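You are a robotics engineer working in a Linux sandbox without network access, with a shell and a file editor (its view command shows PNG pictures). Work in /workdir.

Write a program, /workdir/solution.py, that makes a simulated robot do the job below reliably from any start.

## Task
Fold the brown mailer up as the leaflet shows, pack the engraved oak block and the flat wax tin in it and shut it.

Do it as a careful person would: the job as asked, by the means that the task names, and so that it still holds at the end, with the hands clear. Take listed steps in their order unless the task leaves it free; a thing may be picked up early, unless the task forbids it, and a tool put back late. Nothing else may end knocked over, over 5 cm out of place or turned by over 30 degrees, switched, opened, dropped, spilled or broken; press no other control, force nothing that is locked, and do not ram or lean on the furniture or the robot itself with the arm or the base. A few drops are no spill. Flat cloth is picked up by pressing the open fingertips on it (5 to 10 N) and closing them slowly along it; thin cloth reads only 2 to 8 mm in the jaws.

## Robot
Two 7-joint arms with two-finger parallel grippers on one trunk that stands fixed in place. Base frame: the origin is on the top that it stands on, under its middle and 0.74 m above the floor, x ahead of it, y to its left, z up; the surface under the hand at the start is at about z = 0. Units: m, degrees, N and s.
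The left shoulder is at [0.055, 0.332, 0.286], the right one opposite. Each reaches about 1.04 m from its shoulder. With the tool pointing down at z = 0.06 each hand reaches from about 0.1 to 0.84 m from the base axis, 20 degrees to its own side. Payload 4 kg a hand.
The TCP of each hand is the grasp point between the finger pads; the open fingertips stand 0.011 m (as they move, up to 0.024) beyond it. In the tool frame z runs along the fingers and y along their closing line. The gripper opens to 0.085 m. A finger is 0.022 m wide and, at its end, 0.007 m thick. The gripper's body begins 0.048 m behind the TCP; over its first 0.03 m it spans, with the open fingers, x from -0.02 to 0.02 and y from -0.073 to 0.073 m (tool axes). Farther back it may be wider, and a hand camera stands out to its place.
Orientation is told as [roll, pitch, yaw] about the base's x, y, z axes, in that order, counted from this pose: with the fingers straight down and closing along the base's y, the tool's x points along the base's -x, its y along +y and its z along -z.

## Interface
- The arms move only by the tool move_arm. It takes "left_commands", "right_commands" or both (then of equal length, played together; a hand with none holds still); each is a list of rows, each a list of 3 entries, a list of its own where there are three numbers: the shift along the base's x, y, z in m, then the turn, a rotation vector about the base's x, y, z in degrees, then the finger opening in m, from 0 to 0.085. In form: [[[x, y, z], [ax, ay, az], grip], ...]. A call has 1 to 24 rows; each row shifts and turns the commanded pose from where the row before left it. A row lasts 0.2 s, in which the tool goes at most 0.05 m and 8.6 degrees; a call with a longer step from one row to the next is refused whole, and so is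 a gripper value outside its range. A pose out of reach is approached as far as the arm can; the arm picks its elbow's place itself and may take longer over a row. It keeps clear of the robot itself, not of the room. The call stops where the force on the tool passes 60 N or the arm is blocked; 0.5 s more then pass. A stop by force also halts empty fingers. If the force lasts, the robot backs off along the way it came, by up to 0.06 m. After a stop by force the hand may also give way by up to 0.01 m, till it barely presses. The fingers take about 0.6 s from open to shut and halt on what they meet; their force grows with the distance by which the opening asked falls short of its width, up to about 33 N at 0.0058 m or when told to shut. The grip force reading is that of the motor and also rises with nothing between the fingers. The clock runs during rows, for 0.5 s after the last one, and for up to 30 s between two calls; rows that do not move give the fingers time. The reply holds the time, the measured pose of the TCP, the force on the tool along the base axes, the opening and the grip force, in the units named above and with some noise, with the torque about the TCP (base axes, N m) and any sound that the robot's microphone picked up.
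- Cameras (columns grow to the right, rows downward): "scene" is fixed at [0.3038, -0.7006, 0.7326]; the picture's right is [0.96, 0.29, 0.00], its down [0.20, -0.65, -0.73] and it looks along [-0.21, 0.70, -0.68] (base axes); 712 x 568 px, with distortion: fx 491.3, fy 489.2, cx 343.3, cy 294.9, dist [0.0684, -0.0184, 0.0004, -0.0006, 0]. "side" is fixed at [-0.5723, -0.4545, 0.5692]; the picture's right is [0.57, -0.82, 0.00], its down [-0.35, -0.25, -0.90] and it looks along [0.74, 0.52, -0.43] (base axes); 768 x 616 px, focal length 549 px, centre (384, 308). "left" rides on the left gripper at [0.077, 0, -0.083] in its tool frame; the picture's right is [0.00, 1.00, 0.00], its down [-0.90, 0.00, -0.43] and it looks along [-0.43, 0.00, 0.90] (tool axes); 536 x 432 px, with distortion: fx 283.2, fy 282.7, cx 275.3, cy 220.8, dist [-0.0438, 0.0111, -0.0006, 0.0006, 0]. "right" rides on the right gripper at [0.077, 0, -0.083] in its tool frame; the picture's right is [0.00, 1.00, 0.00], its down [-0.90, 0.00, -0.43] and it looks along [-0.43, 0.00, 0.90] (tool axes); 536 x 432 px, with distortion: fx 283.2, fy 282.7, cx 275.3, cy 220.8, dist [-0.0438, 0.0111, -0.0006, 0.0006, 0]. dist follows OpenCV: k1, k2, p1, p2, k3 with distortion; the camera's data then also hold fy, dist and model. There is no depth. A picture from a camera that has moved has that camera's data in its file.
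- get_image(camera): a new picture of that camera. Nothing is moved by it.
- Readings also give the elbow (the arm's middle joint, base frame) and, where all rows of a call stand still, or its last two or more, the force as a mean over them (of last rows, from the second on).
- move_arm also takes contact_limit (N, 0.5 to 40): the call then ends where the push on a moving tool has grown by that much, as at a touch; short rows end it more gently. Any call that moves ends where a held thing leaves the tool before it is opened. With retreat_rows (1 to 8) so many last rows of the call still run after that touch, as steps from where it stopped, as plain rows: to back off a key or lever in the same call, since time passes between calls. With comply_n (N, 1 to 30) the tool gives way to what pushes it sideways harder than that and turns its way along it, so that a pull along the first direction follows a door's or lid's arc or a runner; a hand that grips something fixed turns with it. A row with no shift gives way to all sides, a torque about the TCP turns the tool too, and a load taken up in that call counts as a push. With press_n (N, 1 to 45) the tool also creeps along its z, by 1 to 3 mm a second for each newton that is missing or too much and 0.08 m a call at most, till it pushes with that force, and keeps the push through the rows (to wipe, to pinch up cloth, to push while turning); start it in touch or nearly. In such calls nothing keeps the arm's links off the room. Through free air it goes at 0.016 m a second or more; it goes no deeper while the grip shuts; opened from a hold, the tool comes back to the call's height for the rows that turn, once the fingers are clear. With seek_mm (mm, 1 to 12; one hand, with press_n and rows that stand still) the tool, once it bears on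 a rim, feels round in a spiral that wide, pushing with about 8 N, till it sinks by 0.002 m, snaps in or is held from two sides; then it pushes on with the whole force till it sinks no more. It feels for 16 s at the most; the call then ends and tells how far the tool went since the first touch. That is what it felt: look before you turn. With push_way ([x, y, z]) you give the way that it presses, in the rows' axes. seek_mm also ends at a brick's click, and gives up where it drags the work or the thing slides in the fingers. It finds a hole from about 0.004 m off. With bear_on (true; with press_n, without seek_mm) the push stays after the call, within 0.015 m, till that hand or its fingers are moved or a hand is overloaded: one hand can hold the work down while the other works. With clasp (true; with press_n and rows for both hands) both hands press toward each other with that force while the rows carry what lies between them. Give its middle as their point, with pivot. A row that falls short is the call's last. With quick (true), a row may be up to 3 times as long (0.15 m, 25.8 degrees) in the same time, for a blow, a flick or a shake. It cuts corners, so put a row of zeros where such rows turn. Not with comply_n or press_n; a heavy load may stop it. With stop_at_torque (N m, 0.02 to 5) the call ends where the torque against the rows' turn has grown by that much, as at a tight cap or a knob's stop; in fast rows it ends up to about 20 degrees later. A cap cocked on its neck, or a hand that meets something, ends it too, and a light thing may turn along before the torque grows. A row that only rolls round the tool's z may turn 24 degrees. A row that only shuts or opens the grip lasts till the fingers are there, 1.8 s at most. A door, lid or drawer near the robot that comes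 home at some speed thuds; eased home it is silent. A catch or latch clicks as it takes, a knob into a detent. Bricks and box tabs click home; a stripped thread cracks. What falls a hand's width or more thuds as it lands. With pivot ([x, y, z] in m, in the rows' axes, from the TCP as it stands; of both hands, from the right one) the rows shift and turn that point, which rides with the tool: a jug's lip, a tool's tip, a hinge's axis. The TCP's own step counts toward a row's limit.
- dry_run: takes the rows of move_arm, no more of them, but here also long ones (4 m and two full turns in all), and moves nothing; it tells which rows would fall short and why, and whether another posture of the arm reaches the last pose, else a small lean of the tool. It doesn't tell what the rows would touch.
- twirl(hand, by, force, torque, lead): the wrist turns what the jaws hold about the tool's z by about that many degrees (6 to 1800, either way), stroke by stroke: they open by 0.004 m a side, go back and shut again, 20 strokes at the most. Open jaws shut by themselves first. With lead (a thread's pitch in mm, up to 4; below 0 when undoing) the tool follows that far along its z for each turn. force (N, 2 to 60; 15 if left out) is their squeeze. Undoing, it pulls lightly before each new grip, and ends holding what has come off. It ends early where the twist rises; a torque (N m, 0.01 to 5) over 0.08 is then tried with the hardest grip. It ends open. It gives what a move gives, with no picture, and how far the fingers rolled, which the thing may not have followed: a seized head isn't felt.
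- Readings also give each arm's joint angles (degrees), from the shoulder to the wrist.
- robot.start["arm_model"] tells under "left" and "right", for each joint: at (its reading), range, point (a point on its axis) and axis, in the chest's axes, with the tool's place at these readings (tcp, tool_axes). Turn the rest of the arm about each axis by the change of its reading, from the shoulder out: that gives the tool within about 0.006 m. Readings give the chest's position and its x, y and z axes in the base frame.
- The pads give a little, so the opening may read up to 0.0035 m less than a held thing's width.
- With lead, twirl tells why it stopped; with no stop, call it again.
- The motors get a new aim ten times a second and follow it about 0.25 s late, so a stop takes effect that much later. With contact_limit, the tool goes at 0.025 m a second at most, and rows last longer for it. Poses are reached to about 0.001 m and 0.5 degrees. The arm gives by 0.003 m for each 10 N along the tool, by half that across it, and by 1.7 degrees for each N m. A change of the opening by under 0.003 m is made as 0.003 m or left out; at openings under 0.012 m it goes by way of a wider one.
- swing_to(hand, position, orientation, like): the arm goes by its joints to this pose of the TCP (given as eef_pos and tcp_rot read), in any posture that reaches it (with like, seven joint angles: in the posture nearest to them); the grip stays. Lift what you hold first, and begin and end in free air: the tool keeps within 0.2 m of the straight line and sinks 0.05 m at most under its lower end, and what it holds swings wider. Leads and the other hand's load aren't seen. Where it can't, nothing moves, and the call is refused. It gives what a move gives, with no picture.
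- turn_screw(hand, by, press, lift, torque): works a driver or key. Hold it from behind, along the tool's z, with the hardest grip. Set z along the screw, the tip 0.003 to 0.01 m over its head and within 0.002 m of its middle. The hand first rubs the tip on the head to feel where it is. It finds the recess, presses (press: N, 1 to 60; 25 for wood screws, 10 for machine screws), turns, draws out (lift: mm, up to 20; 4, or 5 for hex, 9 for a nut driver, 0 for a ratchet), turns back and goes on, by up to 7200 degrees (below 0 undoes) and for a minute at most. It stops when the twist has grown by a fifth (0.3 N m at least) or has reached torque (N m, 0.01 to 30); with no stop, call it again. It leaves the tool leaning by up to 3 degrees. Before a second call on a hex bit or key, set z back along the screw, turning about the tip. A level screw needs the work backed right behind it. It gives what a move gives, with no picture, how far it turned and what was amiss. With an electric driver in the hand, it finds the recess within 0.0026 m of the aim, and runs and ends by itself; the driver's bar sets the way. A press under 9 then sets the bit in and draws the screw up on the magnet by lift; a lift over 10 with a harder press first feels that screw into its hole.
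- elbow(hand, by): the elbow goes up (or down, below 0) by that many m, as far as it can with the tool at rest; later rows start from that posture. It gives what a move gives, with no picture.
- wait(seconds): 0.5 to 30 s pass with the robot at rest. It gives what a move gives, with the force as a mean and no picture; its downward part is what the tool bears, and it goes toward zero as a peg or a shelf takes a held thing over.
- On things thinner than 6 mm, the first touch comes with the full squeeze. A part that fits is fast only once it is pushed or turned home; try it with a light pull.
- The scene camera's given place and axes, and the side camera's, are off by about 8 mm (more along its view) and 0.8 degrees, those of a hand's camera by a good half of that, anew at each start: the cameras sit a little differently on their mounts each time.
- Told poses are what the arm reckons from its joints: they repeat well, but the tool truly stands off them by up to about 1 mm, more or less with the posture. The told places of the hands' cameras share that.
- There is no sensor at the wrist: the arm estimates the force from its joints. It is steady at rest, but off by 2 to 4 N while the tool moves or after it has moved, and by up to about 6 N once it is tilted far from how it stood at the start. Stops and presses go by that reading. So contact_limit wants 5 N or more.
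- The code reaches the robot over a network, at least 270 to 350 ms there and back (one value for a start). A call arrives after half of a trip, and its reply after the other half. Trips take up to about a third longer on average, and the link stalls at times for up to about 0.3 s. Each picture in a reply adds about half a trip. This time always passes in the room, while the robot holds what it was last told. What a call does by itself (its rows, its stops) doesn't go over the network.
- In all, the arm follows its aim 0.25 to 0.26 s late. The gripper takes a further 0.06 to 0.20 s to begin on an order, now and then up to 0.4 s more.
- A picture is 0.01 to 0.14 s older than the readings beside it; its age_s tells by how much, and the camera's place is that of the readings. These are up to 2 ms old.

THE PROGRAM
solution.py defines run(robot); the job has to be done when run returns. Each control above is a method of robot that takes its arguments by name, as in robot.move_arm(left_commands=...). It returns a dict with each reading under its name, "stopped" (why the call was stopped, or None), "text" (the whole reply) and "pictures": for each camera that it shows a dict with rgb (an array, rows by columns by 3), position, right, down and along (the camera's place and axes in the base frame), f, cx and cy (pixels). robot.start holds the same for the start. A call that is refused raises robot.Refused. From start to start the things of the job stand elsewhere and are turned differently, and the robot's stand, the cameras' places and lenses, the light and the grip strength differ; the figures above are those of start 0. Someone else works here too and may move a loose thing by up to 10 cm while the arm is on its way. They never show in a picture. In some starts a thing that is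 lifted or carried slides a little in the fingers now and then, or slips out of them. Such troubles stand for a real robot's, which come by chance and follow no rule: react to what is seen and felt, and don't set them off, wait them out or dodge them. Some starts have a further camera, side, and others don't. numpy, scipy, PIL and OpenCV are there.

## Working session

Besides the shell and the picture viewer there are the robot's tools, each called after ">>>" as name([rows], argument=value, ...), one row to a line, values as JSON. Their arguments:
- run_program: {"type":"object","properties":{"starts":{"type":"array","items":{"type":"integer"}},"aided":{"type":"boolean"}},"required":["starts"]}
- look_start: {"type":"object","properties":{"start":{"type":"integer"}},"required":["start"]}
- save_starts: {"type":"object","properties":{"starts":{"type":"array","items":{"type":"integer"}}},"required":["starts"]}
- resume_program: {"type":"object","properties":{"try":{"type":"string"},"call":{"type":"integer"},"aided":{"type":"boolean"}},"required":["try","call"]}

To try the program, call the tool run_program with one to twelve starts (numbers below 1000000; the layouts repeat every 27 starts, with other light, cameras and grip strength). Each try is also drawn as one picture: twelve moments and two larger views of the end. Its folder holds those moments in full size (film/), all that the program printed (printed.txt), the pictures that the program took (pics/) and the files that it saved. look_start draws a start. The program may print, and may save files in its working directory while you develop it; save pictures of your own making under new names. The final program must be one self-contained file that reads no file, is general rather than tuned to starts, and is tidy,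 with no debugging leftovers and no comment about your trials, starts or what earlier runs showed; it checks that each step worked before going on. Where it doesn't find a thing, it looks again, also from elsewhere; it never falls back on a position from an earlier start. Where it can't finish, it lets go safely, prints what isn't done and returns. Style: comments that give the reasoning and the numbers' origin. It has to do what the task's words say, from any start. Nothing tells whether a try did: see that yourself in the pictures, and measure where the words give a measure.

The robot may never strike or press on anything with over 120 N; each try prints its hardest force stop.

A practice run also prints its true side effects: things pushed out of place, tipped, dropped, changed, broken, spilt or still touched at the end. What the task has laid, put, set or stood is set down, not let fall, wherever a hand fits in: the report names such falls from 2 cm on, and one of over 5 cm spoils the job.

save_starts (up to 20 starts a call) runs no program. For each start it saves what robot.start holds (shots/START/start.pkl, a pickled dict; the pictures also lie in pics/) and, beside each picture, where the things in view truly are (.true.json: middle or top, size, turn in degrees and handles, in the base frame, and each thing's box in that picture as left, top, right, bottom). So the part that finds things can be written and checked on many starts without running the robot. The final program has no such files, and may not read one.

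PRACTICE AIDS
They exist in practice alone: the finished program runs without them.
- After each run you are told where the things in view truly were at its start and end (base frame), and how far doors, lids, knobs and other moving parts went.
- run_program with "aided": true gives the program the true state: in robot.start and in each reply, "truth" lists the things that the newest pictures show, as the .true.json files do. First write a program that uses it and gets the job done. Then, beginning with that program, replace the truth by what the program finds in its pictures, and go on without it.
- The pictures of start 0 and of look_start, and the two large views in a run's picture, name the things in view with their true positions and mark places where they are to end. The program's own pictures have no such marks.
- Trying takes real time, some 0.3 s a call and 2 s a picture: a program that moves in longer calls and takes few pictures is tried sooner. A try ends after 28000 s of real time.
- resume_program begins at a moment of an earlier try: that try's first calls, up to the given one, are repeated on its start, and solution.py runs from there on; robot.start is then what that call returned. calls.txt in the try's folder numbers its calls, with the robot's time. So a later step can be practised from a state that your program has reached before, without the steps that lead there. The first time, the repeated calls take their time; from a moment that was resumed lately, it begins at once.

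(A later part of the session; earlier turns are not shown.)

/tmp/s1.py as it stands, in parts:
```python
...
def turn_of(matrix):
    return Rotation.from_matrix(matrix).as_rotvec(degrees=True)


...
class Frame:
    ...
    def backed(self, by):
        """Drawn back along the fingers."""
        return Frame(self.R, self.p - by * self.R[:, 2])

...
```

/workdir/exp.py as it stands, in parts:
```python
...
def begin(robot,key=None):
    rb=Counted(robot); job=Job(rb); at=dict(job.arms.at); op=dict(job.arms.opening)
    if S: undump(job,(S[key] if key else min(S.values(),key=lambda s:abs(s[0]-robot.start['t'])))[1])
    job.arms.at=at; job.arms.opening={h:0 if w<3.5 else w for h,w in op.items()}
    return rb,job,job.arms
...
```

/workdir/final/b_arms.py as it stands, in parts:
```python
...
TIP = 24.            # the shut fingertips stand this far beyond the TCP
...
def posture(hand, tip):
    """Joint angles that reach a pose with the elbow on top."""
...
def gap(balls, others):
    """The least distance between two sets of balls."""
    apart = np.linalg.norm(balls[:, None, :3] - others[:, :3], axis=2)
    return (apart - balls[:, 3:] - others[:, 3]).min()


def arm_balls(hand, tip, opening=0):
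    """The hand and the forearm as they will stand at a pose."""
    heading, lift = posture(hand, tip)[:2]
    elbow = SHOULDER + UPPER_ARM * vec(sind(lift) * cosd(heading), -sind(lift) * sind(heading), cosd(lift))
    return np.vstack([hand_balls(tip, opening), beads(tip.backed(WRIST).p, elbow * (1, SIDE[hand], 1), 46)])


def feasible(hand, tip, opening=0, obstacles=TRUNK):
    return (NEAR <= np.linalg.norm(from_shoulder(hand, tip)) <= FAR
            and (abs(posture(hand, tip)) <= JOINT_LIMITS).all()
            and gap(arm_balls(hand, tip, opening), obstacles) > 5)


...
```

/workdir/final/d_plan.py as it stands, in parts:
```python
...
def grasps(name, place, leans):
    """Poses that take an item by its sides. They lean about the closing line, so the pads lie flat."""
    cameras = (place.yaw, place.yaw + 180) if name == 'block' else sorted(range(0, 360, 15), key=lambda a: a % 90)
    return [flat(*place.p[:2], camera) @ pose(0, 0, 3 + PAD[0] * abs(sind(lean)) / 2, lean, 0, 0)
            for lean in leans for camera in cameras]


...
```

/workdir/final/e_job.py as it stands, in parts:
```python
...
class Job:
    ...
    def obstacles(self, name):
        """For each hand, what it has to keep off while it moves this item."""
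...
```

>>> run_program(starts=[0,13,5,7], aided=true)

```text
start 0: the program ran to its end; ended at 478 s after 157 calls; force stops 2, the hardest at 60 N; side effects: sample mailer lid is still touched; picture: runs/056_start0/film.png
truly, at the start (base frame, m): brown mailer middle [0.201, 0.155, 0.002], turned -99.0 degrees; engraved oak block middle [0.17, 0.595, 0.01], turned 96.0 degrees; brown mailer inside top [0.205, 0.154, 0.003], turned -99.0 degrees; flat wax tin middle [0.037, -0.109, 0.01], turned -10.0 degrees; brown mailer right lid wing middle [0.37, 0.01, 0.002], turned to 0.0 degrees (shut 90.0, open 0.0); brown mailer lid middle [0.388, 0.126, 0.002], turned to -0.0 degrees (shut 90.0, open 0.0); brown mailer right back ear middle [0.274, 0.014, 0.002], turned to 0.0 degrees (shut 90.0, open 0.0); brown mailer back wall middle [0.296, 0.14, 0.002], turned to -0.0 degrees (shut 90.0, open 0.0); brown mailer tuck flap middle [0.476, 0.112, 0.002], turned to -0.0 degrees (shut 90.0, open 0.0); brown mailer left lid wing middle [0.406, 0.241, 0.002], turned to 0.0 degrees (shut 90.0, open 0.0); brown mailer right outer wall middle [0.18, 0.019, 0.002], turned to 0.0 degrees (shut 90.0, open 0.0); brown mailer right wall top middle [0.175, -0.017, 0.002], turned to 0.0 degrees (shut 90.0, open 0.0); brown mailer left back ear middle [0.314, 0.266, 0.002], turned to 0.0 degrees (shut 90.0, open 0.0); brown mailer right inner wall middle [0.169, -0.053, 0.002], turned to 0.0 degrees (shut 90.0, open 0.0); mailer leaflet middle [0.431, -0.262, 0.133], turned -95.0 degrees; brown mailer left outer wall middle [0.223, 0.29, 0.002], turned to 0.0 degrees (shut 90.0, open 0.0)
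truly, at the end (base frame, m): brown mailer middle [0.134, 0.124, 0.002], turned -62.0 degrees; engraved oak block middle [0.17, 0.595, 0.01], turned 96.0 degrees; brown mailer inside top [0.138, 0.126, 0.003], turned -62.0 degrees; flat wax tin middle [-0.036, -0.218, 0.01], turned -10.0 degrees; brown mailer lid middle [0.213, 0.165, 0.047], turned to 131.3 degrees (shut 90.0, open 0.0); brown mailer front wall middle [0.072, 0.092, 0.034], turned to 74.6 degrees (shut 90.0, open 0.0); brown mailer back wall middle [0.218, 0.168, 0.002], turned to 0.3 degrees (shut 90.0, open 0.0); brown mailer tuck flap middle [0.163, 0.14, 0.117], turned to -8.9 degrees (shut 90.0, open 0.0); brown mailer left lid wing middle [0.159, 0.269, 0.048], turned to -1.3 degrees (shut 90.0, open 0.0); brown mailer left outer wall middle [0.071, 0.246, 0.002], turned to 0.1 degrees (shut 90.0, open 0.0); brown mailer left front ear middle [0.013, 0.205, 0.033], turned to -0.1 degrees (shut 90.0, open 0.0); brown mailer left back ear middle [0.158, 0.281, 0.002], turned to 0.5 degrees (shut 90.0, open 0.0); brown mailer right lid wing middle [0.267, 0.062, 0.048], turned to -1.3 degrees (shut 90.0, open 0.0); brown mailer right front ear middle [0.131, -0.021, 0.033], turned to -0.0 degrees (shut 90.0, open 0.0); brown mailer left wall top middle [0.054, 0.278, 0.002], turned to -0.1 degrees (shut 90.0, open 0.0); brown mailer right back ear middle [0.276, 0.055, 0.002], turned to 0.2 degrees (shut 90.0, open 0.0)
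truly, parts that move: brown mailer right lid wing turns from 90 (shut) to 0 (open) degrees: 0 at the start, -1.3 to 0 on the way, -1.3 at the end; brown mailer lid turns from 90 (shut) to 0 (open) degrees: -0 at the start, -0 to 131.5 on the way, 131.3 at the end; brown mailer right back ear turns from 90 (shut) to 0 (open) degrees: 0 at the start, 0 to 0.2 on the way, 0.2 at the end; brown mailer back wall turns from 90 (shut) to 0 (open) degrees: -0 at the start, -0 to 9.7 on the way, 0.3 at the end; brown mailer tuck flap turns from 90 (shut) to 0 (open) degrees: -0 at the start, -8.9 to 7.4 on the way, -8.9 at the end; brown mailer left lid wing turns from 90 (shut) to 0 (open) degrees: 0 at the start, -1.3 to 0.2 on the way, -1.3 at the end; brown mailer right outer wall turns from 90 (shut) to 0 (open) degrees: 0 at the start, 0 to 0.2 on the way, 0.1 at the end; brown mailer right wall top turns from 90 (shut) to 0 (open) degrees: 0 at the start, -0.1 to 0 on the way, -0.1 at the end
Trying to raise the back wall: stopped in row 22 (right hand): the force on the tool passed its limit at 60 N (the readings are from after the stop); the commanded pose is now the measured one.
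Trying to raise the back wall: stopped in row 24 (right hand): the force on the tool passed its limit at 60 N (the readings are from after the stop); the commanded pose is now the measured one.

start 13: the program ran to its end; ended at 414 s after 140 calls; force stops 2, the hardest at 60 N; side effects: sample mailer is still touched; sample mailer lid is still touched; picture: runs/056_start13/film.png
truly, at the start (base frame, m): brown mailer middle [0.171, 0.139, 0.002], turned 103.0 degrees; engraved oak block middle [0.059, -0.208, 0.01], turned 34.0 degrees; brown mailer inside top [0.167, 0.139, 0.003], turned 103.0 degrees; flat wax tin middle [0.314, 0.508, 0.01], turned 35.0 degrees; brown mailer left front ear middle [0.292, 0.037, 0.002], turned to -0.0 degrees (shut 90.0, open 0.0); brown mailer left wall top middle [0.211, -0.03, 0.002], turned to 0.0 degrees (shut 90.0, open 0.0); brown mailer left outer wall middle [0.203, 0.006, 0.002], turned to 0.0 degrees (shut 90.0, open 0.0); brown mailer left inner wall middle [0.22, -0.065, 0.002], turned to 0.0 degrees (shut 90.0, open 0.0); brown mailer front wall middle [0.263, 0.162, 0.002], turned to 0.0 degrees (shut 90.0, open 0.0); brown mailer left back ear middle [0.109, -0.006, 0.002], turned to 0.0 degrees (shut 90.0, open 0.0); brown mailer right front ear middle [0.232, 0.285, 0.002], turned to -0.0 degrees (shut 90.0, open 0.0); brown mailer back wall middle [0.078, 0.117, 0.002], turned to -0.0 degrees (shut 90.0, open 0.0); brown mailer right outer wall middle [0.139, 0.273, 0.002], turned to 0.0 degrees (shut 90.0, open 0.0); brown mailer left lid wing middle [0.014, -0.018, 0.002], turned to 0.0 degrees (shut 90.0, open 0.0); brown mailer right wall top middle [0.13, 0.309, 0.002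], turned to 0.0 degrees (shut 90.0, open 0.0)
truly, at the end (base frame, m): brown mailer middle [0.124, 0.12, 0.002], turned -62.0 degrees; engraved oak block middle [0.162, 0.57, 0.01], turned 45.0 degrees; brown mailer inside top [0.128, 0.122, 0.003], turned -62.0 degrees; flat wax tin middle [0.314, 0.508, 0.01], turned 35.0 degrees; brown mailer lid middle [0.204, 0.164, 0.049], turned to 128.5 degrees (shut 90.0, open 0.0); brown mailer front wall middle [0.062, 0.087, 0.034], turned to 74.3 degrees (shut 90.0, open 0.0); brown mailer back wall middle [0.208, 0.165, 0.002], turned to 0.2 degrees (shut 90.0, open 0.0); brown mailer tuck flap middle [0.159, 0.139, 0.121], turned to -9.3 degrees (shut 90.0, open 0.0); brown mailer left lid wing middle [0.149, 0.267, 0.049], turned to -1.0 degrees (shut 90.0, open 0.0); brown mailer left outer wall middle [0.059, 0.241, 0.002], turned to 0.1 degrees (shut 90.0, open 0.0); brown mailer left front ear middle [0.002, 0.199, 0.033], turned to -0.0 degrees (shut 90.0, open 0.0); brown mailer right lid wing middle [0.26, 0.06, 0.049], turned to -1.0 degrees (shut 90.0, open 0.0); brown mailer left back ear middle [0.146, 0.277, 0.002], turned to 0.4 degrees (shut 90.0, open 0.0); brown mailer right back ear middle [0.267, 0.053, 0.002], turned to 0.4 degrees (shut 90.0, open 0.0); brown mailer left wall top middle [0.042, 0.273, 0.002], turned to -0.0 degrees (shut 90.0, open 0.0); brown mailer right outer wall middle [0.189, 0.0, 0.002], turned to 0.2 degrees (shut 90.0, open 0.0)
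truly, parts that move: brown mailer left front ear turns from 90 (shut) to 0 (open) degrees: -0 at the start, -0 to -0 on the way, -0 at the end; brown mailer left wall top turns from 90 (shut) to 0 (open) degrees: 0 at the start, -0.1 to 0 on the way, -0 at the end; brown mailer left outer wall turns from 90 (shut) to 0 (open) degrees: 0 at the start, 0 to 0.3 on the way, 0.1 at the end; brown mailer left inner wall turns from 90 (shut) to 0 (open) degrees: 0 at the start, -0.1 to 0 on the way, -0.1 at the end; brown mailer front wall turns from 90 (shut) to 0 (open) degrees: 0 at the start, 0 to 132.4 on the way, 74.3 at the end; brown mailer left back ear turns from 90 (shut) to 0 (open) degrees: 0 at the start, 0 to 0.4 on the way, 0.4 at the end; brown mailer right front ear turns from 90 (shut) to 0 (open) degrees: -0 at the start, -0 to -0 on the way, -0 at the end; brown mailer back wall turns from 90 (shut) to 0 (open) degrees: -0 at the start, -0.2 to 9.6 on the way, 0.2 at the end
Trying to raise the back wall: stopped in row 22 (right hand): the force on the tool passed its limit at 60 N (the readings are from after the stop); the commanded pose is now the measured one.
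Trying to raise the back wall: stopped in row 24 (right hand): the force on the tool passed its limit at 60 N (the readings are from after the stop); the commanded pose is now the measured one.

start 5: the program ran to its end; ended at 459 s after 160 calls; force stops 2, the hardest at 64 N; side effects: sample mailer is still touched; sample mailer lid is still touched; sample mailer flap is still touched; picture: runs/056_start5/film.png
truly, at the start (base frame, m): brown mailer middle [0.173, -0.08, 0.002], turned 88.0 degrees; engraved oak block middle [0.209, -0.435, 0.01], turned -59.0 degrees; brown mailer inside top [0.169, -0.08, 0.003], turned 88.0 degrees; flat wax tin middle [0.084, 0.156, 0.01], turned 90.0 degrees; brown mailer front wall middle [0.268, -0.083, 0.002], turned to 0.0 degrees (shut 90.0, open 0.0); brown mailer right front ear middle [0.271, 0.044, 0.002], turned to -0.0 degrees (shut 90.0, open 0.0); brown mailer left front ear middle [0.263, -0.211, 0.002], turned to -0.0 degrees (shut 90.0, open 0.0); brown mailer right outer wall middle [0.177, 0.057, 0.002], turned to 0.0 degrees (shut 90.0, open 0.0); brown mailer right wall top middle [0.178, 0.093, 0.002], turned to 0.0 degrees (shut 90.0, open 0.0); brown mailer right inner wall middle [0.179, 0.13, 0.002], turned to 0.0 degrees (shut 90.0, open 0.0); brown mailer left outer wall middle [0.17, -0.217, 0.002], turned to 0.0 degrees (shut 90.0, open 0.0); brown mailer left inner wall middle [0.167, -0.29, 0.002], turned to 0.0 degrees (shut 90.0, open 0.0); brown mailer left wall top middle [0.169, -0.254, 0.002], turned to 0.0 degrees (shut 90.0, open 0.0); brown mailer back wall middle [0.078, -0.078, 0.002], turned to -0.0 degrees (shut 90.0, open 0.0); brown mailer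 right back ear middle [0.083, 0.05, 0.002], turned to 0.0 degrees (shut 90.0, open 0.0)
truly, at the end (base frame, m): brown mailer middle [0.161, 0.137, 0.002], turned -64.0 degrees; engraved oak block middle [0.216, -0.551, 0.01], turned -45.0 degrees; brown mailer inside top [0.164, 0.139, 0.003], turned -64.0 degrees; flat wax tin middle [0.104, -0.58, 0.01], turned 91.0 degrees; brown mailer tuck flap middle [0.138, 0.126, 0.048], turned to -86.7 degrees (shut 90.0, open 0.0); brown mailer front wall middle [0.097, 0.105, 0.033], turned to 73.2 degrees (shut 90.0, open 0.0); brown mailer lid middle [0.198, 0.156, 0.038], turned to 142.4 degrees (shut 90.0, open 0.0); brown mailer back wall middle [0.233, 0.173, 0.029], turned to 55.8 degrees (shut 90.0, open 0.0); brown mailer left lid wing middle [0.144, 0.258, 0.046], turned to -20.7 degrees (shut 90.0, open 0.0); brown mailer left front ear middle [0.041, 0.22, 0.032], turned to 0.1 degrees (shut 90.0, open 0.0); brown mailer left outer wall middle [0.1, 0.26, 0.002], turned to 0.6 degrees (shut 90.0, open 0.0); brown mailer left back ear middle [0.175, 0.286, 0.028], turned to 0.6 degrees (shut 90.0, open 0.0); brown mailer right lid wing middle [0.247, 0.051, 0.046], turned to -20.7 degrees (shut 90.0, open 0.0); brown mailer right front ear middle [0.154, -0.009, 0.032], turned to -0.0 degrees (shut 90.0, open 0.0); brown mailer left wall top middle [0.084, 0.293, 0.002], turned to -0.2 degrees (shut 90.0, open 0.0); brown mailer right outer wall middle [0.221, 0.014, 0.002], turned to 0.5 degrees (shut 90.0, open 0.0)
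truly, parts that move: brown mailer front wall turns from 90 (shut) to 0 (open) degrees: 0 at the start, 0 to 129.9 on the way, 73.2 at the end; brown mailer right front ear turns from 90 (shut) to 0 (open) degrees: -0 at the start, -0 to -0 on the way, -0 at the end; brown mailer left front ear turns from 90 (shut) to 0 (open) degrees: -0 at the start, -0 to 0.1 on the way, 0.1 at the end; brown mailer right outer wall turns from 90 (shut) to 0 (open) degrees: 0 at the start, 0 to 0.7 on the way, 0.5 at the end; brown mailer right wall top turns from 90 (shut) to 0 (open) degrees: 0 at the start, -0.3 to 0 on the way, -0.2 at the end; brown mailer right inner wall turns from 90 (shut) to 0 (open) degrees: 0 at the start, -0.3 to 0 on the way, -0.3 at the end; brown mailer left outer wall turns from 90 (shut) to 0 (open) degrees: 0 at the start, 0 to 0.6 on the way, 0.6 at the end; brown mailer left inner wall turns from 90 (shut) to 0 (open) degrees: 0 at the start, -0.2 to 0 on the way, -0.2 at the end
Trying to raise the back wall: stopped in row 6 (left hand): the force on the tool passed its limit at 64 N (the readings are from after the stop); the commanded pose is now the measured one.
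Trying to raise the back wall: stopped in row 3 (right hand): the force on the tool passed its limit at 60 N (the readings are from after the stop); the commanded pose is now the measured one.

start 7: the program ran to its end; ended at 98 s after 29 calls; force stops 0; side effects: none; picture: runs/056_start7/film.png
truly, at the start (base frame, m): brown mailer middle [0.126, -0.115, 0.002], turned -87.0 degrees; engraved oak block middle [0.062, 0.181, 0.01], turned 60.0 degrees; brown mailer inside top [0.13, -0.115, 0.003], turned -87.0 degrees; flat wax tin middle [0.195, -0.444, 0.01], turned -146.0 degrees; mailer leaflet middle [0.382, -0.574, 0.133], turned -96.0 degrees; brown mailer tuck flap middle [0.404, -0.101, 0.002], turned to -0.0 degrees (shut 90.0, open 0.0); brown mailer left lid wing middle [0.309, 0.012, 0.002], turned to 0.0 degrees (shut 90.0, open 0.0); brown mailer lid middle [0.315, -0.105, 0.002], turned to -0.0 degrees (shut 90.0, open 0.0); brown mailer back wall middle [0.221, -0.11, 0.002], turned to -0.0 degrees (shut 90.0, open 0.0); brown mailer left back ear middle [0.213, 0.017, 0.002], turned to 0.0 degrees (shut 90.0, open 0.0); brown mailer right lid wing middle [0.321, -0.222, 0.002], turned to 0.0 degrees (shut 90.0, open 0.0); brown mailer right back ear middle [0.227, -0.238, 0.002], turned to 0.0 degrees (shut 90.0, open 0.0); brown mailer left outer wall middle [0.119, 0.022, 0.002], turned to 0.0 degrees (shut 90.0, open 0.0); brown mailer left wall top middle [0.117, 0.058, 0.002], turned to 0.0 degrees (shut 90.0, open 0.0); brown mailer left inner wall middle [0.115, 0.095, 0.002], turned to 0.0 degrees (shut 90.0, open 0.0); brown mailer right outer wall middle [0.134, -0.252, 0.002], turned to 0.0 degrees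 (shut 90.0, open 0.0)
truly, at the end (base frame, m): brown mailer middle [0.126, -0.115, 0.002], turned -87.0 degrees; engraved oak block middle [0.062, 0.181, 0.01], turned 60.0 degrees; brown mailer inside top [0.13, -0.115, 0.003], turned -87.0 degrees; flat wax tin middle [0.195, -0.444, 0.01], turned -146.0 degrees; brown mailer left inner wall middle [0.115, 0.095, 0.002], turned to 0.0 degrees (shut 90.0, open 0.0); brown mailer left wall top middle [0.117, 0.058, 0.002], turned to 0.0 degrees (shut 90.0, open 0.0); brown mailer left outer wall middle [0.119, 0.022, 0.002], turned to 0.0 degrees (shut 90.0, open 0.0); brown mailer left front ear middle [0.026, 0.007, 0.002], turned to -0.0 degrees (shut 90.0, open 0.0); brown mailer left back ear middle [0.213, 0.017, 0.002], turned to 0.0 degrees (shut 90.0, open 0.0); brown mailer left lid wing middle [0.309, 0.012, 0.002], turned to 0.0 degrees (shut 90.0, open 0.0)
truly, parts that move: brown mailer tuck flap turns from 90 (shut) to 0 (open) degrees: -0 at the start, -0 to -0 on the way, -0 at the end; brown mailer left lid wing turns from 90 (shut) to 0 (open) degrees: 0 at the start, 0 to 0 on the way, 0 at the end; brown mailer lid turns from 90 (shut) to 0 (open) degrees: -0 at the start, -0 to -0 on the way, -0 at the end; brown mailer back wall turns from 90 (shut) to 0 (open) degrees: -0 at the start, -0 to -0 on the way, -0 at the end; brown mailer left back ear turns from 90 (shut) to 0 (open) degrees: 0 at the start, 0 to 0 on the way, 0 at the end; brown mailer right lid wing turns from 90 (shut) to 0 (open) degrees: 0 at the start, 0 to 0 on the way, 0 at the end; brown mailer right back ear turns from 90 (shut) to 0 (open) degrees: 0 at the start, 0 to 0 on the way, 0 at the end; brown mailer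 left outer wall turns from 90 (shut) to 0 (open) degrees: 0 at the start, 0 to 0 on the way, 0 at the end
Trying to raise the front wall: swing_to was refused: it found no way there; nothing moved.
Trying to raise the front wall: swing_to was refused: it found no way there; nothing moved.
```

```bash
cd /workdir; for s in 0 13 5 7; do echo "--- $s"; cut -c1-260 runs/056_start$s/log.txt; done
```

```text
--- 0
== 0 find the mailer, the block and the tin call 0 t 0.0
  item block c17 (171.8,595.3,95.9) | true [170. 595.  10.] 96.0
  item tin c17 (39.4,-108.9,-0.4) | true [  37. -109.   10.] -10.0
 found c17 t58 (203.4,154.1,-8.9)  | err(2.1,-0.4,0.1) true 
== 1 raise the front wall call 17 t 58.1
 >park c17 tin
  item tin c22 (38.9,-108.2,-1.2) | true [  37. -109.   10.] -10.0
 >draw_blank c34
 look  0s c40 t132 (201.3,154.7,-8.8)  | err(0.0,-0.2,0.2) true 
 look  0s c52 t170 (181.3,137.7,15.6)  | err(0.9,-1.3,-0.4) true 
 look lr 0s c56 t181 (181.8,138.4,15.6)  | err(2.1,-0.8,-0.4) true 
   call 58 move_arm: stopped in row 4 (left hand): the force on the tool changed by as much as was asked; the commanded pose now li []
 look r 0s c62 t200 (180.1,138.4,15.2)  | err(0.4,-0.3,-0.8) true 
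 look  0s c77 t245 (181.7,137.3,15.8) front=76 | err(1.2,-1.7,-0.2) true 
  measured front=75 | true front=-0
== 2 raise the back wall call 77 t 245.0
 >pinch c77 right [-61.4  25.    6. ] 90
 look rl 0s c81 t256 (181.4,137.1,15.7) front=76 | err(1.0,-1.9,-0.3) true front=75
 >carry c84 (150.0,130.0,27.0)
 look  0s c92 t282 (150.5,130.7,27.0) front=79 | err(0.1,-2.3,0.0) true front=75
 look rl 0s c96 t298 (149.6,131.5,26.7) front=77 | err(-0.5,-1.3,-0.3) true front=75
   call 98 move_arm: stopped in row 4 (right hand): the force on the tool changed by as much as was asked; the commanded pose now l []
 >lift_lid c99
 look l 0s c102 t319 (151.4,131.5,27.0) front=77 | err(1.1,-2.2,-0.0) true front=75
   call 104 move_arm: stopped in row 4 (left hand): the force on the tool changed by as much as was asked; the commanded pose now li []
  measured back=8 lid=46 | true back=-0 lid=54
   call 120 move_arm: stopped in row 22 (right hand): the force on the tool passed its limit at 60 N (the readings are from after th []
!! trouble at call 120 
 look  1s c130 t401 (123.5,118.7,27.1) front=74 back=9 lid=53 | err(3.2,-1.6,-0.9) true lid=65 front=75
 >pinch c130 right [-61.4  25.    6. ] 90
 look rl 1s c134 t412 (123.5,118.7,26.9) front=72 back=9 lid=54 | err(3.3,-1.6,-1.1) true lid=65 front=74
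 >carry c137 (150.0,130.0,27.0)
 look  1s c145 t439 (151.2,129.8,27.0) front=78 back=5 lid=55 | err(1.1,-2.0,-0.0) true lid=61 front=74
 look rl 0s c149 t455 (149.8,129.9,26.7) front=77 back=3 lid=57 | err(-0.1,-1.2,-0.3) true lid=61 front=75
   call 151 move_arm: stopped in row 4 (right hand): the force on the tool changed by as much as was asked; the commanded pose now l []
   call 157 move_arm: stopped in row 24 (right hand): the force on the tool passed its limit at 60 N (the readings are from after th []
!! trouble at call 157 
end call 157 t 477.6
--- 13
== 0 find the mailer, the block and the tin call 0 t 0.0
  item block c17 (58.0,-210.5,33.9) | true [  59. -208.   10.] 34.0
  item tin c17 (312.0,506.8,-2.3) | true [314. 508.  10.] 35.0
 found c17 t59 (169.2,137.4,-166.4)  | err(2.2,1.6,0.6) true 
== 1 raise the front wall call 17 t 59.4
 >park c17 block
  item block c22 (57.8,-211.1,33.9) | true [  59. -208.   10.] 34.0
   call 29 move_arm: stopped in row 8 (left hand): the force on the tool changed by as much as was asked; the commanded pose now li []
 look rl 0s c39 t128 (168.8,136.8,-166.2)  | err(2.7,2.1,0.8) true 
   call 41 move_arm: stopped in row 4 (right hand): the force on the tool changed by as much as was asked; the commanded pose now l []
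 look l 0s c45 t141 (167.9,137.3,-166.5)  | err(3.6,1.6,0.5) true 
 look  0s c60 t179 (166.3,138.0,-167.3) front=75 | err(3.1,0.5,-0.3) true front=75
  measured front=75 | true front=75
== 2 raise the back wall call 60 t 178.9
 >pinch c60 right [-61.4  25.    6. ] 90
 look rl 0s c64 t188 (166.6,136.4,-167.3) front=74 | err(2.9,2.2,-0.3) true front=75
 >carry c67 (150.0,130.0,27.0)
 look  0s c76 t221 (148.6,124.7,27.0) front=79 | err(-4.0,-2.5,-0.0) true front=75
 look rl 0s c80 t237 (149.0,125.3,27.0) front=76 | err(-3.3,-2.0,-0.0) true front=75
   call 82 move_arm: stopped in row 4 (right hand): the force on the tool changed by as much as was asked; the commanded pose now l []
 >lift_lid c83
 look l 0s c86 t258 (149.7,125.6,27.0) front=76 | err(-2.9,-2.3,-0.0) true front=75
  measured back=8 lid=46 | true back=-0 lid=55
   call 103 move_arm: stopped in row 22 (right hand): the force on the tool passed its limit at 60 N (the readings are from after th []
!! trouble at call 103 
 look  1s c113 t339 (114.9,110.0,26.7) front=73 back=10 lid=51 | err(-2.0,-1.3,-0.3) true front=75 lid=65 tuck=-6
 >pinch c113 right [-61.4  25.    6. ] 90
 look rl 0s c117 t350 (116.2,110.4,26.8) front=74 back=11 lid=51 | err(-0.6,-1.5,-0.2) true front=74 lid=65 tuck=-6
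 >carry c120 (150.0,130.0,27.0)
 look  0s c128 t376 (147.0,128.4,27.1) front=79 back=6 lid=52 | err(-4.4,-1.9,0.1) true front=74 lid=61 tuck=-6
 look rl 0s c132 t392 (147.9,129.1,27.1) front=76 back=6 lid=53 | err(-3.1,-1.6,0.1) true front=75 lid=61 tuck=-6
   call 134 move_arm: stopped in row 4 (right hand): the force on the tool changed by as much as was asked; the commanded pose now l []
   call 140 move_arm: stopped in row 24 (right hand): the force on the tool passed its limit at 60 N (the readings are from after th []
!! trouble at call 140 
end call 140 t 413.7
--- 5
== 0 find the mailer, the block and the tin call 0 t 0.0
  item block c17 (211.2,-435.8,121.5) | true [ 209. -435.   10.] -59.0
  item tin c17 (84.2,155.9,-0.6) | true [ 84. 156.  10.] 90.0
 found c17 t59 (174.6,-81.0,178.4)  | err(-1.2,0.5,0.4) true 
== 1 raise the front wall call 17 t 58.7
 >park c17 block
  item block c22 (209.8,-435.0,121.5) | true [ 209. -435.   10.] -59.0
   call 28 move_arm: stopped in row 8 (right hand): the force on the tool changed by as much as was asked; the commanded pose now l []
 >park c33 tin
  item tin c38 (84.3,156.0,-0.5) | true [ 84. 156.  10.] 90.0
   call 45 move_arm: stopped in row 8 (right hand): the force on the tool changed by as much as was asked; the commanded pose now l []
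 look lr 2s c55 t164 (174.6,-80.5,178.3)  | err(-1.2,0.0,0.3) true 
   call 57 move_arm: stopped in row 4 (left hand): the force on the tool changed by as much as was asked; the commanded pose now li []
 look r 0s c61 t177 (173.3,-81.2,178.5)  | err(0.1,0.6,0.5) true 
   call 64 force {'left': array([-3.9,  5.9, 24.7]), 'right': array([-2.9, -1.4, 39.3])}
 look  0s c76 t213 (171.7,-82.1,179.0) front=73 | err(-0.8,1.1,-0.0) true front=74
  measured front=75 | true front=74
== 2 raise the back wall call 76 t 213.3
 >pinch c76 right [-61.4  25.    6. ] 90
 look rl 0s c80 t223 (172.1,-81.7,179.1) front=73 | err(-1.3,0.7,0.1) true front=74
 >carry c83 (150.0,130.0,27.0)
 look  0s c92 t257 (151.4,128.6,26.7) front=77 | err(-0.1,-0.7,-0.3) true front=74
 look rl 0s c96 t273 (151.8,128.5,26.7) front=73 | err(0.4,-1.0,-0.3) true front=74
   call 98 move_arm: stopped in row 4 (right hand): the force on the tool changed by as much as was asked; the commanded pose now l []
 >lift_lid c99
 look l 0s c102 t295 (153.4,128.8,26.4) front=73 | err(1.4,-2.5,-0.6) true front=74
  measured back=8 lid=46 | true back=-0 lid=54
   call 119 force {'left': array([20.4, 11.4, 29.6]), 'right': array([-4.9, -0.2, 20.7])}
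   call 120 move_arm: stopped in row 6 (left hand): the force on the tool passed its limit at 64 N (the readings are from after the  []
!! trouble at call 120 
 look  1s c130 t380 (105.9,106.9,19.3) front=70 back=7 lid=57 | err(1.8,-0.2,-0.7) true front=73 lw=-8 rw=-8 lid=80 tuck=-34
 >pinch c130 right [-61.4  25.    6. ] 90
 look rl 1s c134 t390 (106.8,106.8,19.4) front=68 back=5 lid=60 | err(2.7,-0.7,-0.6) true front=72 lw=-8 rw=-8 lid=80 tuck=-34
 >carry c137 (150.0,130.0,27.0)
 look  1s c145 t415 (149.8,129.4,26.9) front=81 back=4 lid=61 | err(-1.1,-0.9,-0.1) true front=72 lw=-8 rw=-8 lid=76 tuck=-34
 look rl 0s c149 t431 (149.5,129.9,27.0) front=78 back=4 lid=61 | err(-1.1,-0.5,-0.0) true front=74 lw=-8 rw=-8 lid=76 tuck=-34
   call 151 move_arm: stopped in row 4 (right hand): the force on the tool changed by as much as was asked; the commanded pose now l []
   call 160 move_arm: stopped in row 3 (right hand): the force on the tool passed its limit at 60 N (the readings are from after the []
!! trouble at call 160 
end call 160 t 458.7
--- 7
== 0 find the mailer, the block and the tin call 0 t 0.0
  item block c17 (62.3,182.5,60.2) | true [ 62. 181.  10.] 60.0
  item tin c17 (196.0,-444.5,-0.4) | true [ 195. -444.   10.] -146.0
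 found c17 t59 (127.4,-114.8,3.0)  | err(1.0,0.2,-0.0) true 
== 1 raise the front wall call 17 t 59.4
 >park c17 block
!! trouble at call 21 
 look  0s c25 t87 (127.2,-115.0,3.1)  | err(0.8,-0.0,0.1) true 
 >park c25 block
!! trouble at call 29 
end call 29 t 97.9
```

```bash
cd /workdir; grep -n "BACK_LINE = " -A32 final_v1/d_plan.py; grep -n "def lift_lid" -A62 final_v1/e_job.py; ls runs | tail -30; grep -h "measured back\|back=" runs/051_start*/log.txt | head -30
```

```text
163:BACK_LINE = 20.   # v of both hands at the back wall: it keeps the holder off the mast
164-
165-
166-def lid_edge(angle, radius, under, lean=0):
167-    """The side of the fingers on the tuck's cut edge, which is 248 from the back crease when flat."""
168-    R = aim(lean, 0, 180)
169-    edge = vec(HALF_DEPTH + radius * cosd(angle), BACK_LINE, 1.5 + radius * sind(angle))
170-    return Frame(R, edge - PAD[0] * R[:, 0] + under * R[:, 2])
171-
172-
173-# Round the front ear's crease, to 145 degrees.
174-FRONT_EAR = [pose(u, v, 32, 0, lean, 30) for u, v, lean in (
175-    (-86, 144, 0), (-76, 144, 0), (-54, 145, 0), (-30, 131, 0), (-17, 113, 6), (-15, 93, 9), (-26, 71, 12))]
176-# The back ear stands under the lid's wing. The hand reaches in low from the side and hooks it round,
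177-# while the holder shifts the mailer (x, y) so that the hand stays in one place.
178-BACK_EAR = [((x, y), pose(*key)) for x, y, *key in (
179-    (195, 50, 60, 210, 100, 14, 20, 70), (168, 38, 120, 200, 60, 3, 36, 100), (168, 38, 120, 185, 18, 0, 40, 100),
180-    (168, 38, 120, 122, 16, 0, 40, 100), (188, 47, 98, 134, 18, 0, 40, 98), (208, 55, 77, 142, 20, 3, 39, 92),
181-    (226, 63, 52, 143, 24, 7, 34, 78), (232, 66, 32, 132, 28, 8, 28, 62), (232, 66, 20, 113, 31, 5, 22, 60),
182-    (232, 66, 19, 93, 32, 2, 16, 60), (232, 66, 29, 69, 32, 0, 12, 60))]
183-# The path of the side panel's free end as its three creases fold together, with the opening: shut
184-# fingers lift it upright, then the inner finger rolls it over while the outer one backs the wall.
185-SIDE_WALL = [(pose(*key), opening) for *key, opening in (
186-    (-9.5, 222.4, 30.3, 20, 31, 65, 0), (-9.2, 200.3, 61.9, 19, 29, 45, 0), (0, 173.3, 85.2, 16, 27, 25, 0),
187-    (0, 142.8, 103.8, 13, 25, 8, 0), (0, 107.5, 112.3, 10, 25, 0, 0), (0, 81.3, 104.3, 6, 25, 0, 20),
188-    (0, 78.5, 79.4, 6, 25, 0, 50), (0, 79, 53.6, 6, 25, 0, 66), (0, 80.6, 36.2, 4, 22, 0, 57),
189-    (0, 85.7, 28.7, 2, 17, 0, 45), (0, 86, 10, 0, 4, 0, 42))]
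190-
191-
192-def tray(**angles):
193-    """The panels' frames once the walls stand."""
194-    return folded({'back': 90, **{name.replace('_', ' '): angle for name, angle in angles.items()}})
195-
319:    def lift_lid(self):
320-        """Stands the lid up far enough for a hand to get behind the back wall.
321-
322-        The finger takes the tuck's edge up by friction, as at the front wall. Once that has left
323-        the edge a little off the table, the finger can go deeper and sweep it over."""
324-        outside = lid_edge(0, 258, 0)
325-        self.approach('left', outside.at_height(130))
326-        self.work('left', [(outside.at_height(130), 0), outside.at_height(10)])
327-        # Where the lid hangs over the table's edge it droops, and the finger has to go lower.
328-        self.arms.lower('left', 24)
329-        under = 2.5 - self.arms.at['left'].p[2]
330-        self.work('left', [lid_edge(0, 256, under), lid_edge(0, 244, under)], step=5)
331-        self.work('left', [lid_edge(angle, radius, under + 0.5 * (angle > 2)) for angle, radius in (
332-            (1, 244), (2, 244), (5, 244), (10, 243.3), (15, 242.3), (20, 240.7), (24, 239.3), (28, 238))], step=12)
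333-        self.arms.wait(2)
334-        self.work('left', [lid_edge(*key) for key in ((20, 245, 3), (12, 252, 3), (6, 262, 3), (0, 262, 0))], step=20)
335-        sweep = [lid_edge(angle, 246 - 0.12 * angle, 22, max(0, angle - 60) / 2) for angle in (6, *range(10, 101, 10))]
336-        self.work('left', sweep, step=22)
337-        self.arms.wait(3)
338-        self.work('left', sweep[9:4:-1] + [pose(300, BACK_LINE, 150)], step=30)
339-        self.rest('left')
340-        self.measure([self.eyes.view('left')], [{'back': lift * 0.55, 'lid': lift * 0.45} for lift in range(0, 80, 5)])
341-        if self.angles['back'] + self.angles['lid'] < 35:
342-            raise Trouble('the lid did not come up')
343-
344-    def raise_back(self):
345-        self.clear_bench()
346-        self.bring(BACK_STAND)
347-        press = pose(-25, BACK_LINE, CARD, -13, 0, 180)
348-        self.hold_down('right', press)
349-        self.loose = ['front']
350-        if self.angles.get('back', 0) + self.angles.get('lid', 0) < 35:
351-            self.lift_lid()
352-        # The leaning hand drives in under the lid and folds the wall over. Further than this, the
353-        # flat side walls would lever the ears far backward.
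354-        inward = [pose(u, BACK_LINE, z, lean, 0, 0) for u, z, lean in (
355-            (285, 150, 0), (275, 60, 10), (235, 20, 22), (200, 12, 26), (180, 12, 31), (150, 26, 35), (120, 36, 35))]
356-        arc = [behind('back', angle, (HALF_DEPTH + 52, BACK_LINE), aim(np.interp(angle, (105, 165), (35, 28)), 0, 0))
357-               for angle in range(55, 166, 10)]
358-        self.arms.travel('left', self.box @ inward[0], 0)
359-        self.work('left', inward[1:4], step=25)
360-        self.work('left', inward[4:] + arc, step=10)
361-        self.arms.wait(5)
362-        self.work('left', arc[-2:2:-1] + [pose(u, BACK_LINE, z, lean, 0, 0) for u, z, lean in (
363-            (120, 45, 33), (170, 45, 30), (235, 35, 20), (280, 45, 5), (285, 150, 0))], step=20)
364-        self.rest('left')
365-        self.work('right', [press.shifted(0, 0, 110)])
366-        self.rest()
367-        self.angles.update({'back': 80, 'lid': -30, 'left back ear': -20, 'right back ear': -20})
368-        self.loose = ['front', 'back', 'lid']
369-        self.measure(self.look(), [{'back': back, 'lid': lift - back}
370-                                   for back in range(0, 100, 8) for lift in range(24, 80, 6)])
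371-        if self.angles['back'] < 62:
372-            raise Trouble('the back wall did not stay up')
373-
374-    def side_look(self, hand):
375-        """Looks at one side from over its middle. The holder's pose on the mailer follows from it."""
376-        views = self.approach(hand, pose(0, 130, 170, 0, 0, 90), SIDE[hand])
377-        self.grip = self.box.inverse() @ self.arms.at[self.holder]
378-        return views
379-
380-    def hold_for(self, hand, x, y):
381-        """The other hand takes the front wall, well away from the side where this one is to work."""
043_start0
044_start0
045_start0
046_start0
047_start0
048_start3
048_start4
048_start7
048_start8
049_start4
050_start28
050_start32
050_start33
050_start37
050_start38
050_start41
050_start45
050_start49
051_start0
051_start13
051_start2
051_start5
052_start0
053_start13
054_start0
055_start5
056_start0
056_start13
056_start5
056_start7
  measured back=0 lid=0 | true back=-0 lid=0
  measured back=0 lid=0 | true back=-0 lid=0
  measured back=30 lid=25 | true back=33 lid=22
 look  1s c115 t346 (99.8,104.1,31.1) front=78 | err(-18.4,1.3,5.1) true front=75 back=66 rbe=-8 lbe=-8 lid=-23
 look rl 2s c119 t357 (110.1,104.6,26.7) front=80 | err(-9.2,-2.6,0.7) true front=74 back=66 rbe=-8 lbe=-8 lid=-23
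 look  1s c130 t384 (142.6,129.6,28.2) front=83 | err(-7.3,-0.2,1.2) true front=74 back=61 rbe=-8 lbe=-8 lid=-24
 look rl 1s c134 t401 (147.4,131.6,27.0) front=77 | err(-2.1,-0.6,0.0) true front=75 back=61 rbe=-8 lbe=-8 lid=-24
 look  0s c155 t463 (145.6,132.2,26.7) front=74 back=72 lid=-36 | err(-3.2,-0.1,-0.3) true front=75 back=86 rbe=-8 lbe=-41 lid=-45 tuck=-54
  measured back=88 lid=-58 | true back=86 lid=-45
 look rl 0s c159 t474 (147.0,131.0,26.8) front=75 back=88 lid=-58 | err(-2.0,-1.8,-0.2) true front=75 back=86 rbe=-41 lbe=-41 lid=-45 tuck=-54
 look  1s c170 t499 (220.2,19.9,-0.1) front=76 back=86 lid=-57 | err(-2.8,-2.2,-0.1) true front=75 back=86 rbe=-41 lbe=-37 lid=-47 tuck=-54
 look rl 1s c175 t510 (221.0,19.5,-0.1) front=75 back=86 lid=-56 | err(-1.8,-2.5,-0.1) true front=75 back=82 rbe=-41 lbe=-37 lid=-47 tuck=-54
 look l 0s c182 t528 (204.9,-54.7,0.1) front=89 back=82 lid=-54 | err(-0.3,-2.9,0.1) true front=90 back=81 rbe=-40 lbe=-34 lid=-47 tuck=-54
 look l 0s c196 t572 (232.2,-65.8,0.2) front=88 back=77 lid=-52 | err(-0.0,-2.8,0.2) true front=90 lfe=85 back=76 rbe=-38 lbe=81 lid=-47 tuck=-54
 look lr 1s c206 t592 (230.9,-64.9,0.1) front=75 back=77 lid=-51 | err(-1.7,-1.9,0.1) true front=75 lfe=85 back=76 rbe=-38 lbe=81 lid=-49 tuck=-54
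 look r 0s c213 t611 (203.7,52.6,0.1) front=89 back=79 lid=-50 | err(-1.5,-2.4,0.1) true front=89 lfe=85 back=80 rbe=-32 lbe=81 lid=-49 tuck=-54
 look r 0s c227 t655 (232.0,67.0,-0.2) front=88 back=77 lid=-49 | err(-1.4,-1.8,-0.2) true front=89 lfe=85 rfe=83 back=77 rbe=78 lbe=81 lid=-49 tuck=-54
 look r 0s c232 t663 (231.6,65.8,-0.2) front=88 back=78 lid=-49 | err(-1.6,-1.4,-0.2) true front=89 lfe=85 rfe=83 back=78 rbe=78 lbe=81 lid=-49 tuck=-54
  measured back=0 lid=0 | true back=-0 lid=0
  measured back=0 lid=0 | true back=-0 lid=0
  measured back=8 lid=7 | true back=-0 lid=19
  measured back=8 lid=7 | true back=-0 lid=20
```

View /workdir/runs/056_start13/film.png

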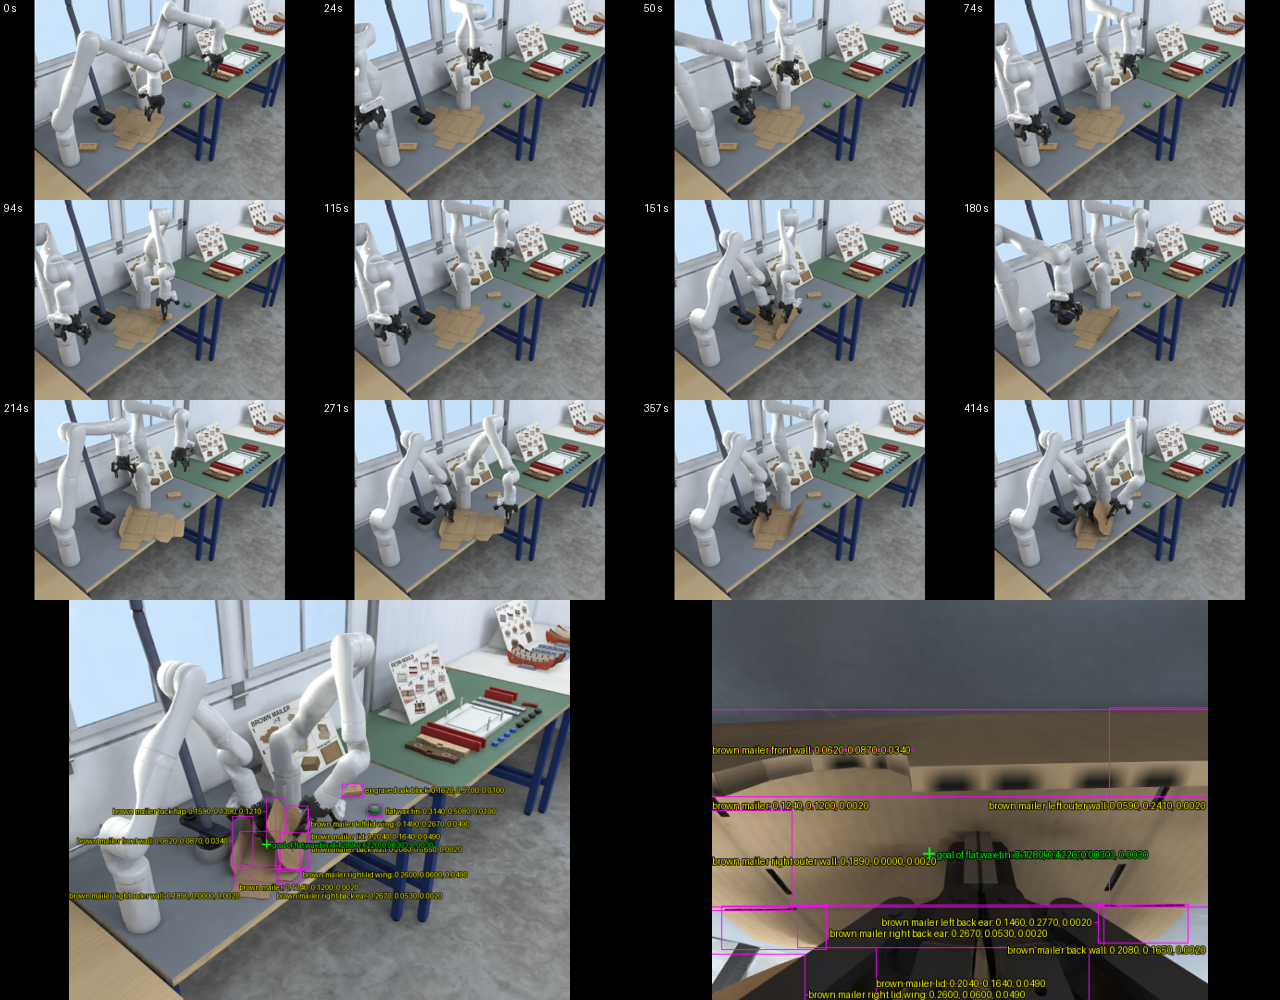

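```bash
cd /workdir; sed -n 17,30p runs/056_start7/calls.txt | cut -c1-400; grep -h "measured back\|trouble\|== " runs/051_start{2,5}/log.txt | cut -c1-200
```

```text
17 60.3 s get_image
18 70.5 s swing_to
19 74.0 s swing_to
20 78.4 s swing_to
21 81.6 s swing_to
22 86.8 s swing_to
23 87.2 s get_image
24 87.8 s get_image
25 91.3 s swing_to
26 93.4 s swing_to
27 97.9 s swing_to
== 0 find the mailer, the block and the tin call 0 t 0.0
== 1 raise the front wall call 17 t 56.2
== 2 raise the back wall call 59 t 179.8
  measured back=0 lid=0 | true back=-0 lid=0
!! trouble at call 97 
  measured back=0 lid=0 | true back=-0 lid=0
!! trouble at call 126 
== 0 find the mailer, the block and the tin call 0 t 0.0
== 1 raise the front wall call 17 t 58.9
== 2 raise the back wall call 76 t 211.2
  measured back=8 lid=7 | true back=-0 lid=19
!! trouble at call 115 
  measured back=8 lid=7 | true back=-0 lid=20
!! trouble at call 144 
```

View /workdir/runs/056_start7/film.png

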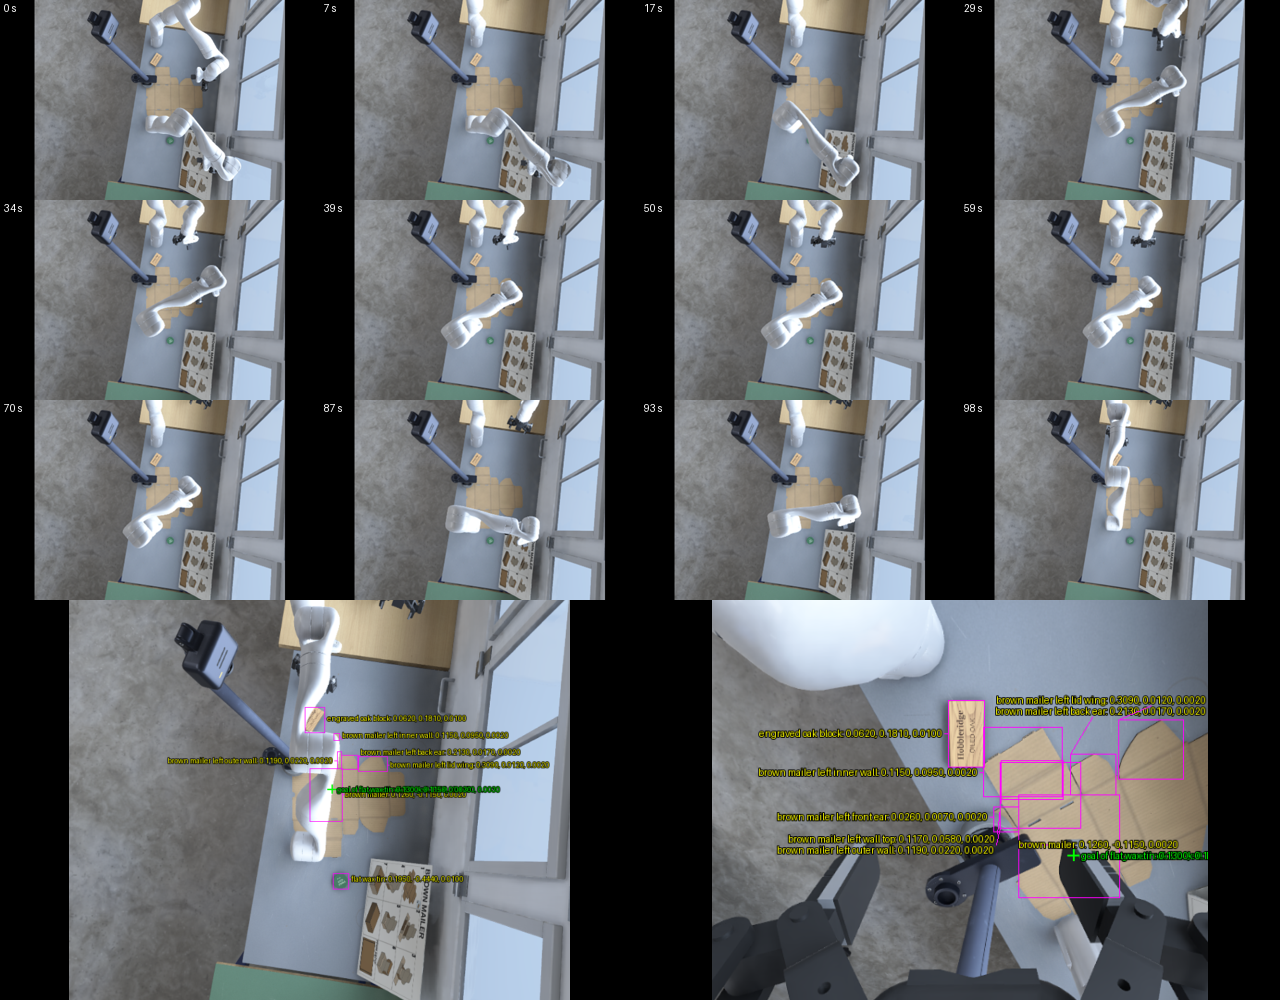

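```bash
cd /workdir; cat > x1.py <<'E'
def run(robot):
    rb,job,a=begin(robot)
    print(a.at['right'].p,a.at['right'].yaw,a.at['left'].p, a.reply['right_joint angles'], a.reply['left_joint angles'],a.reply['left_elbow'])
    place=job.items['block']; ob=job.obstacles('block')
    for g in grasps('block',place,(0,10,-10,20,-20)):
        for t in (g.backed(110),g):
            cur=a.at['right'].backed(TIP); T=t.backed(TIP)
            r=robot.dry_run(right_commands=[[list((T.p-cur.p)/1000),list(turn_of(T.R@cur.R.T)),0.085]])
            print(t.p,round(t.yaw),t.R[:,2]*100,feasible('right',t,85,ob['right']),round(gap(arm_balls('right',t,85),ob['right'])),posture('right',t),r['text'][:400])
E
python3 exp.py x1.py 056_start7:1
```

```text
(no output)
```

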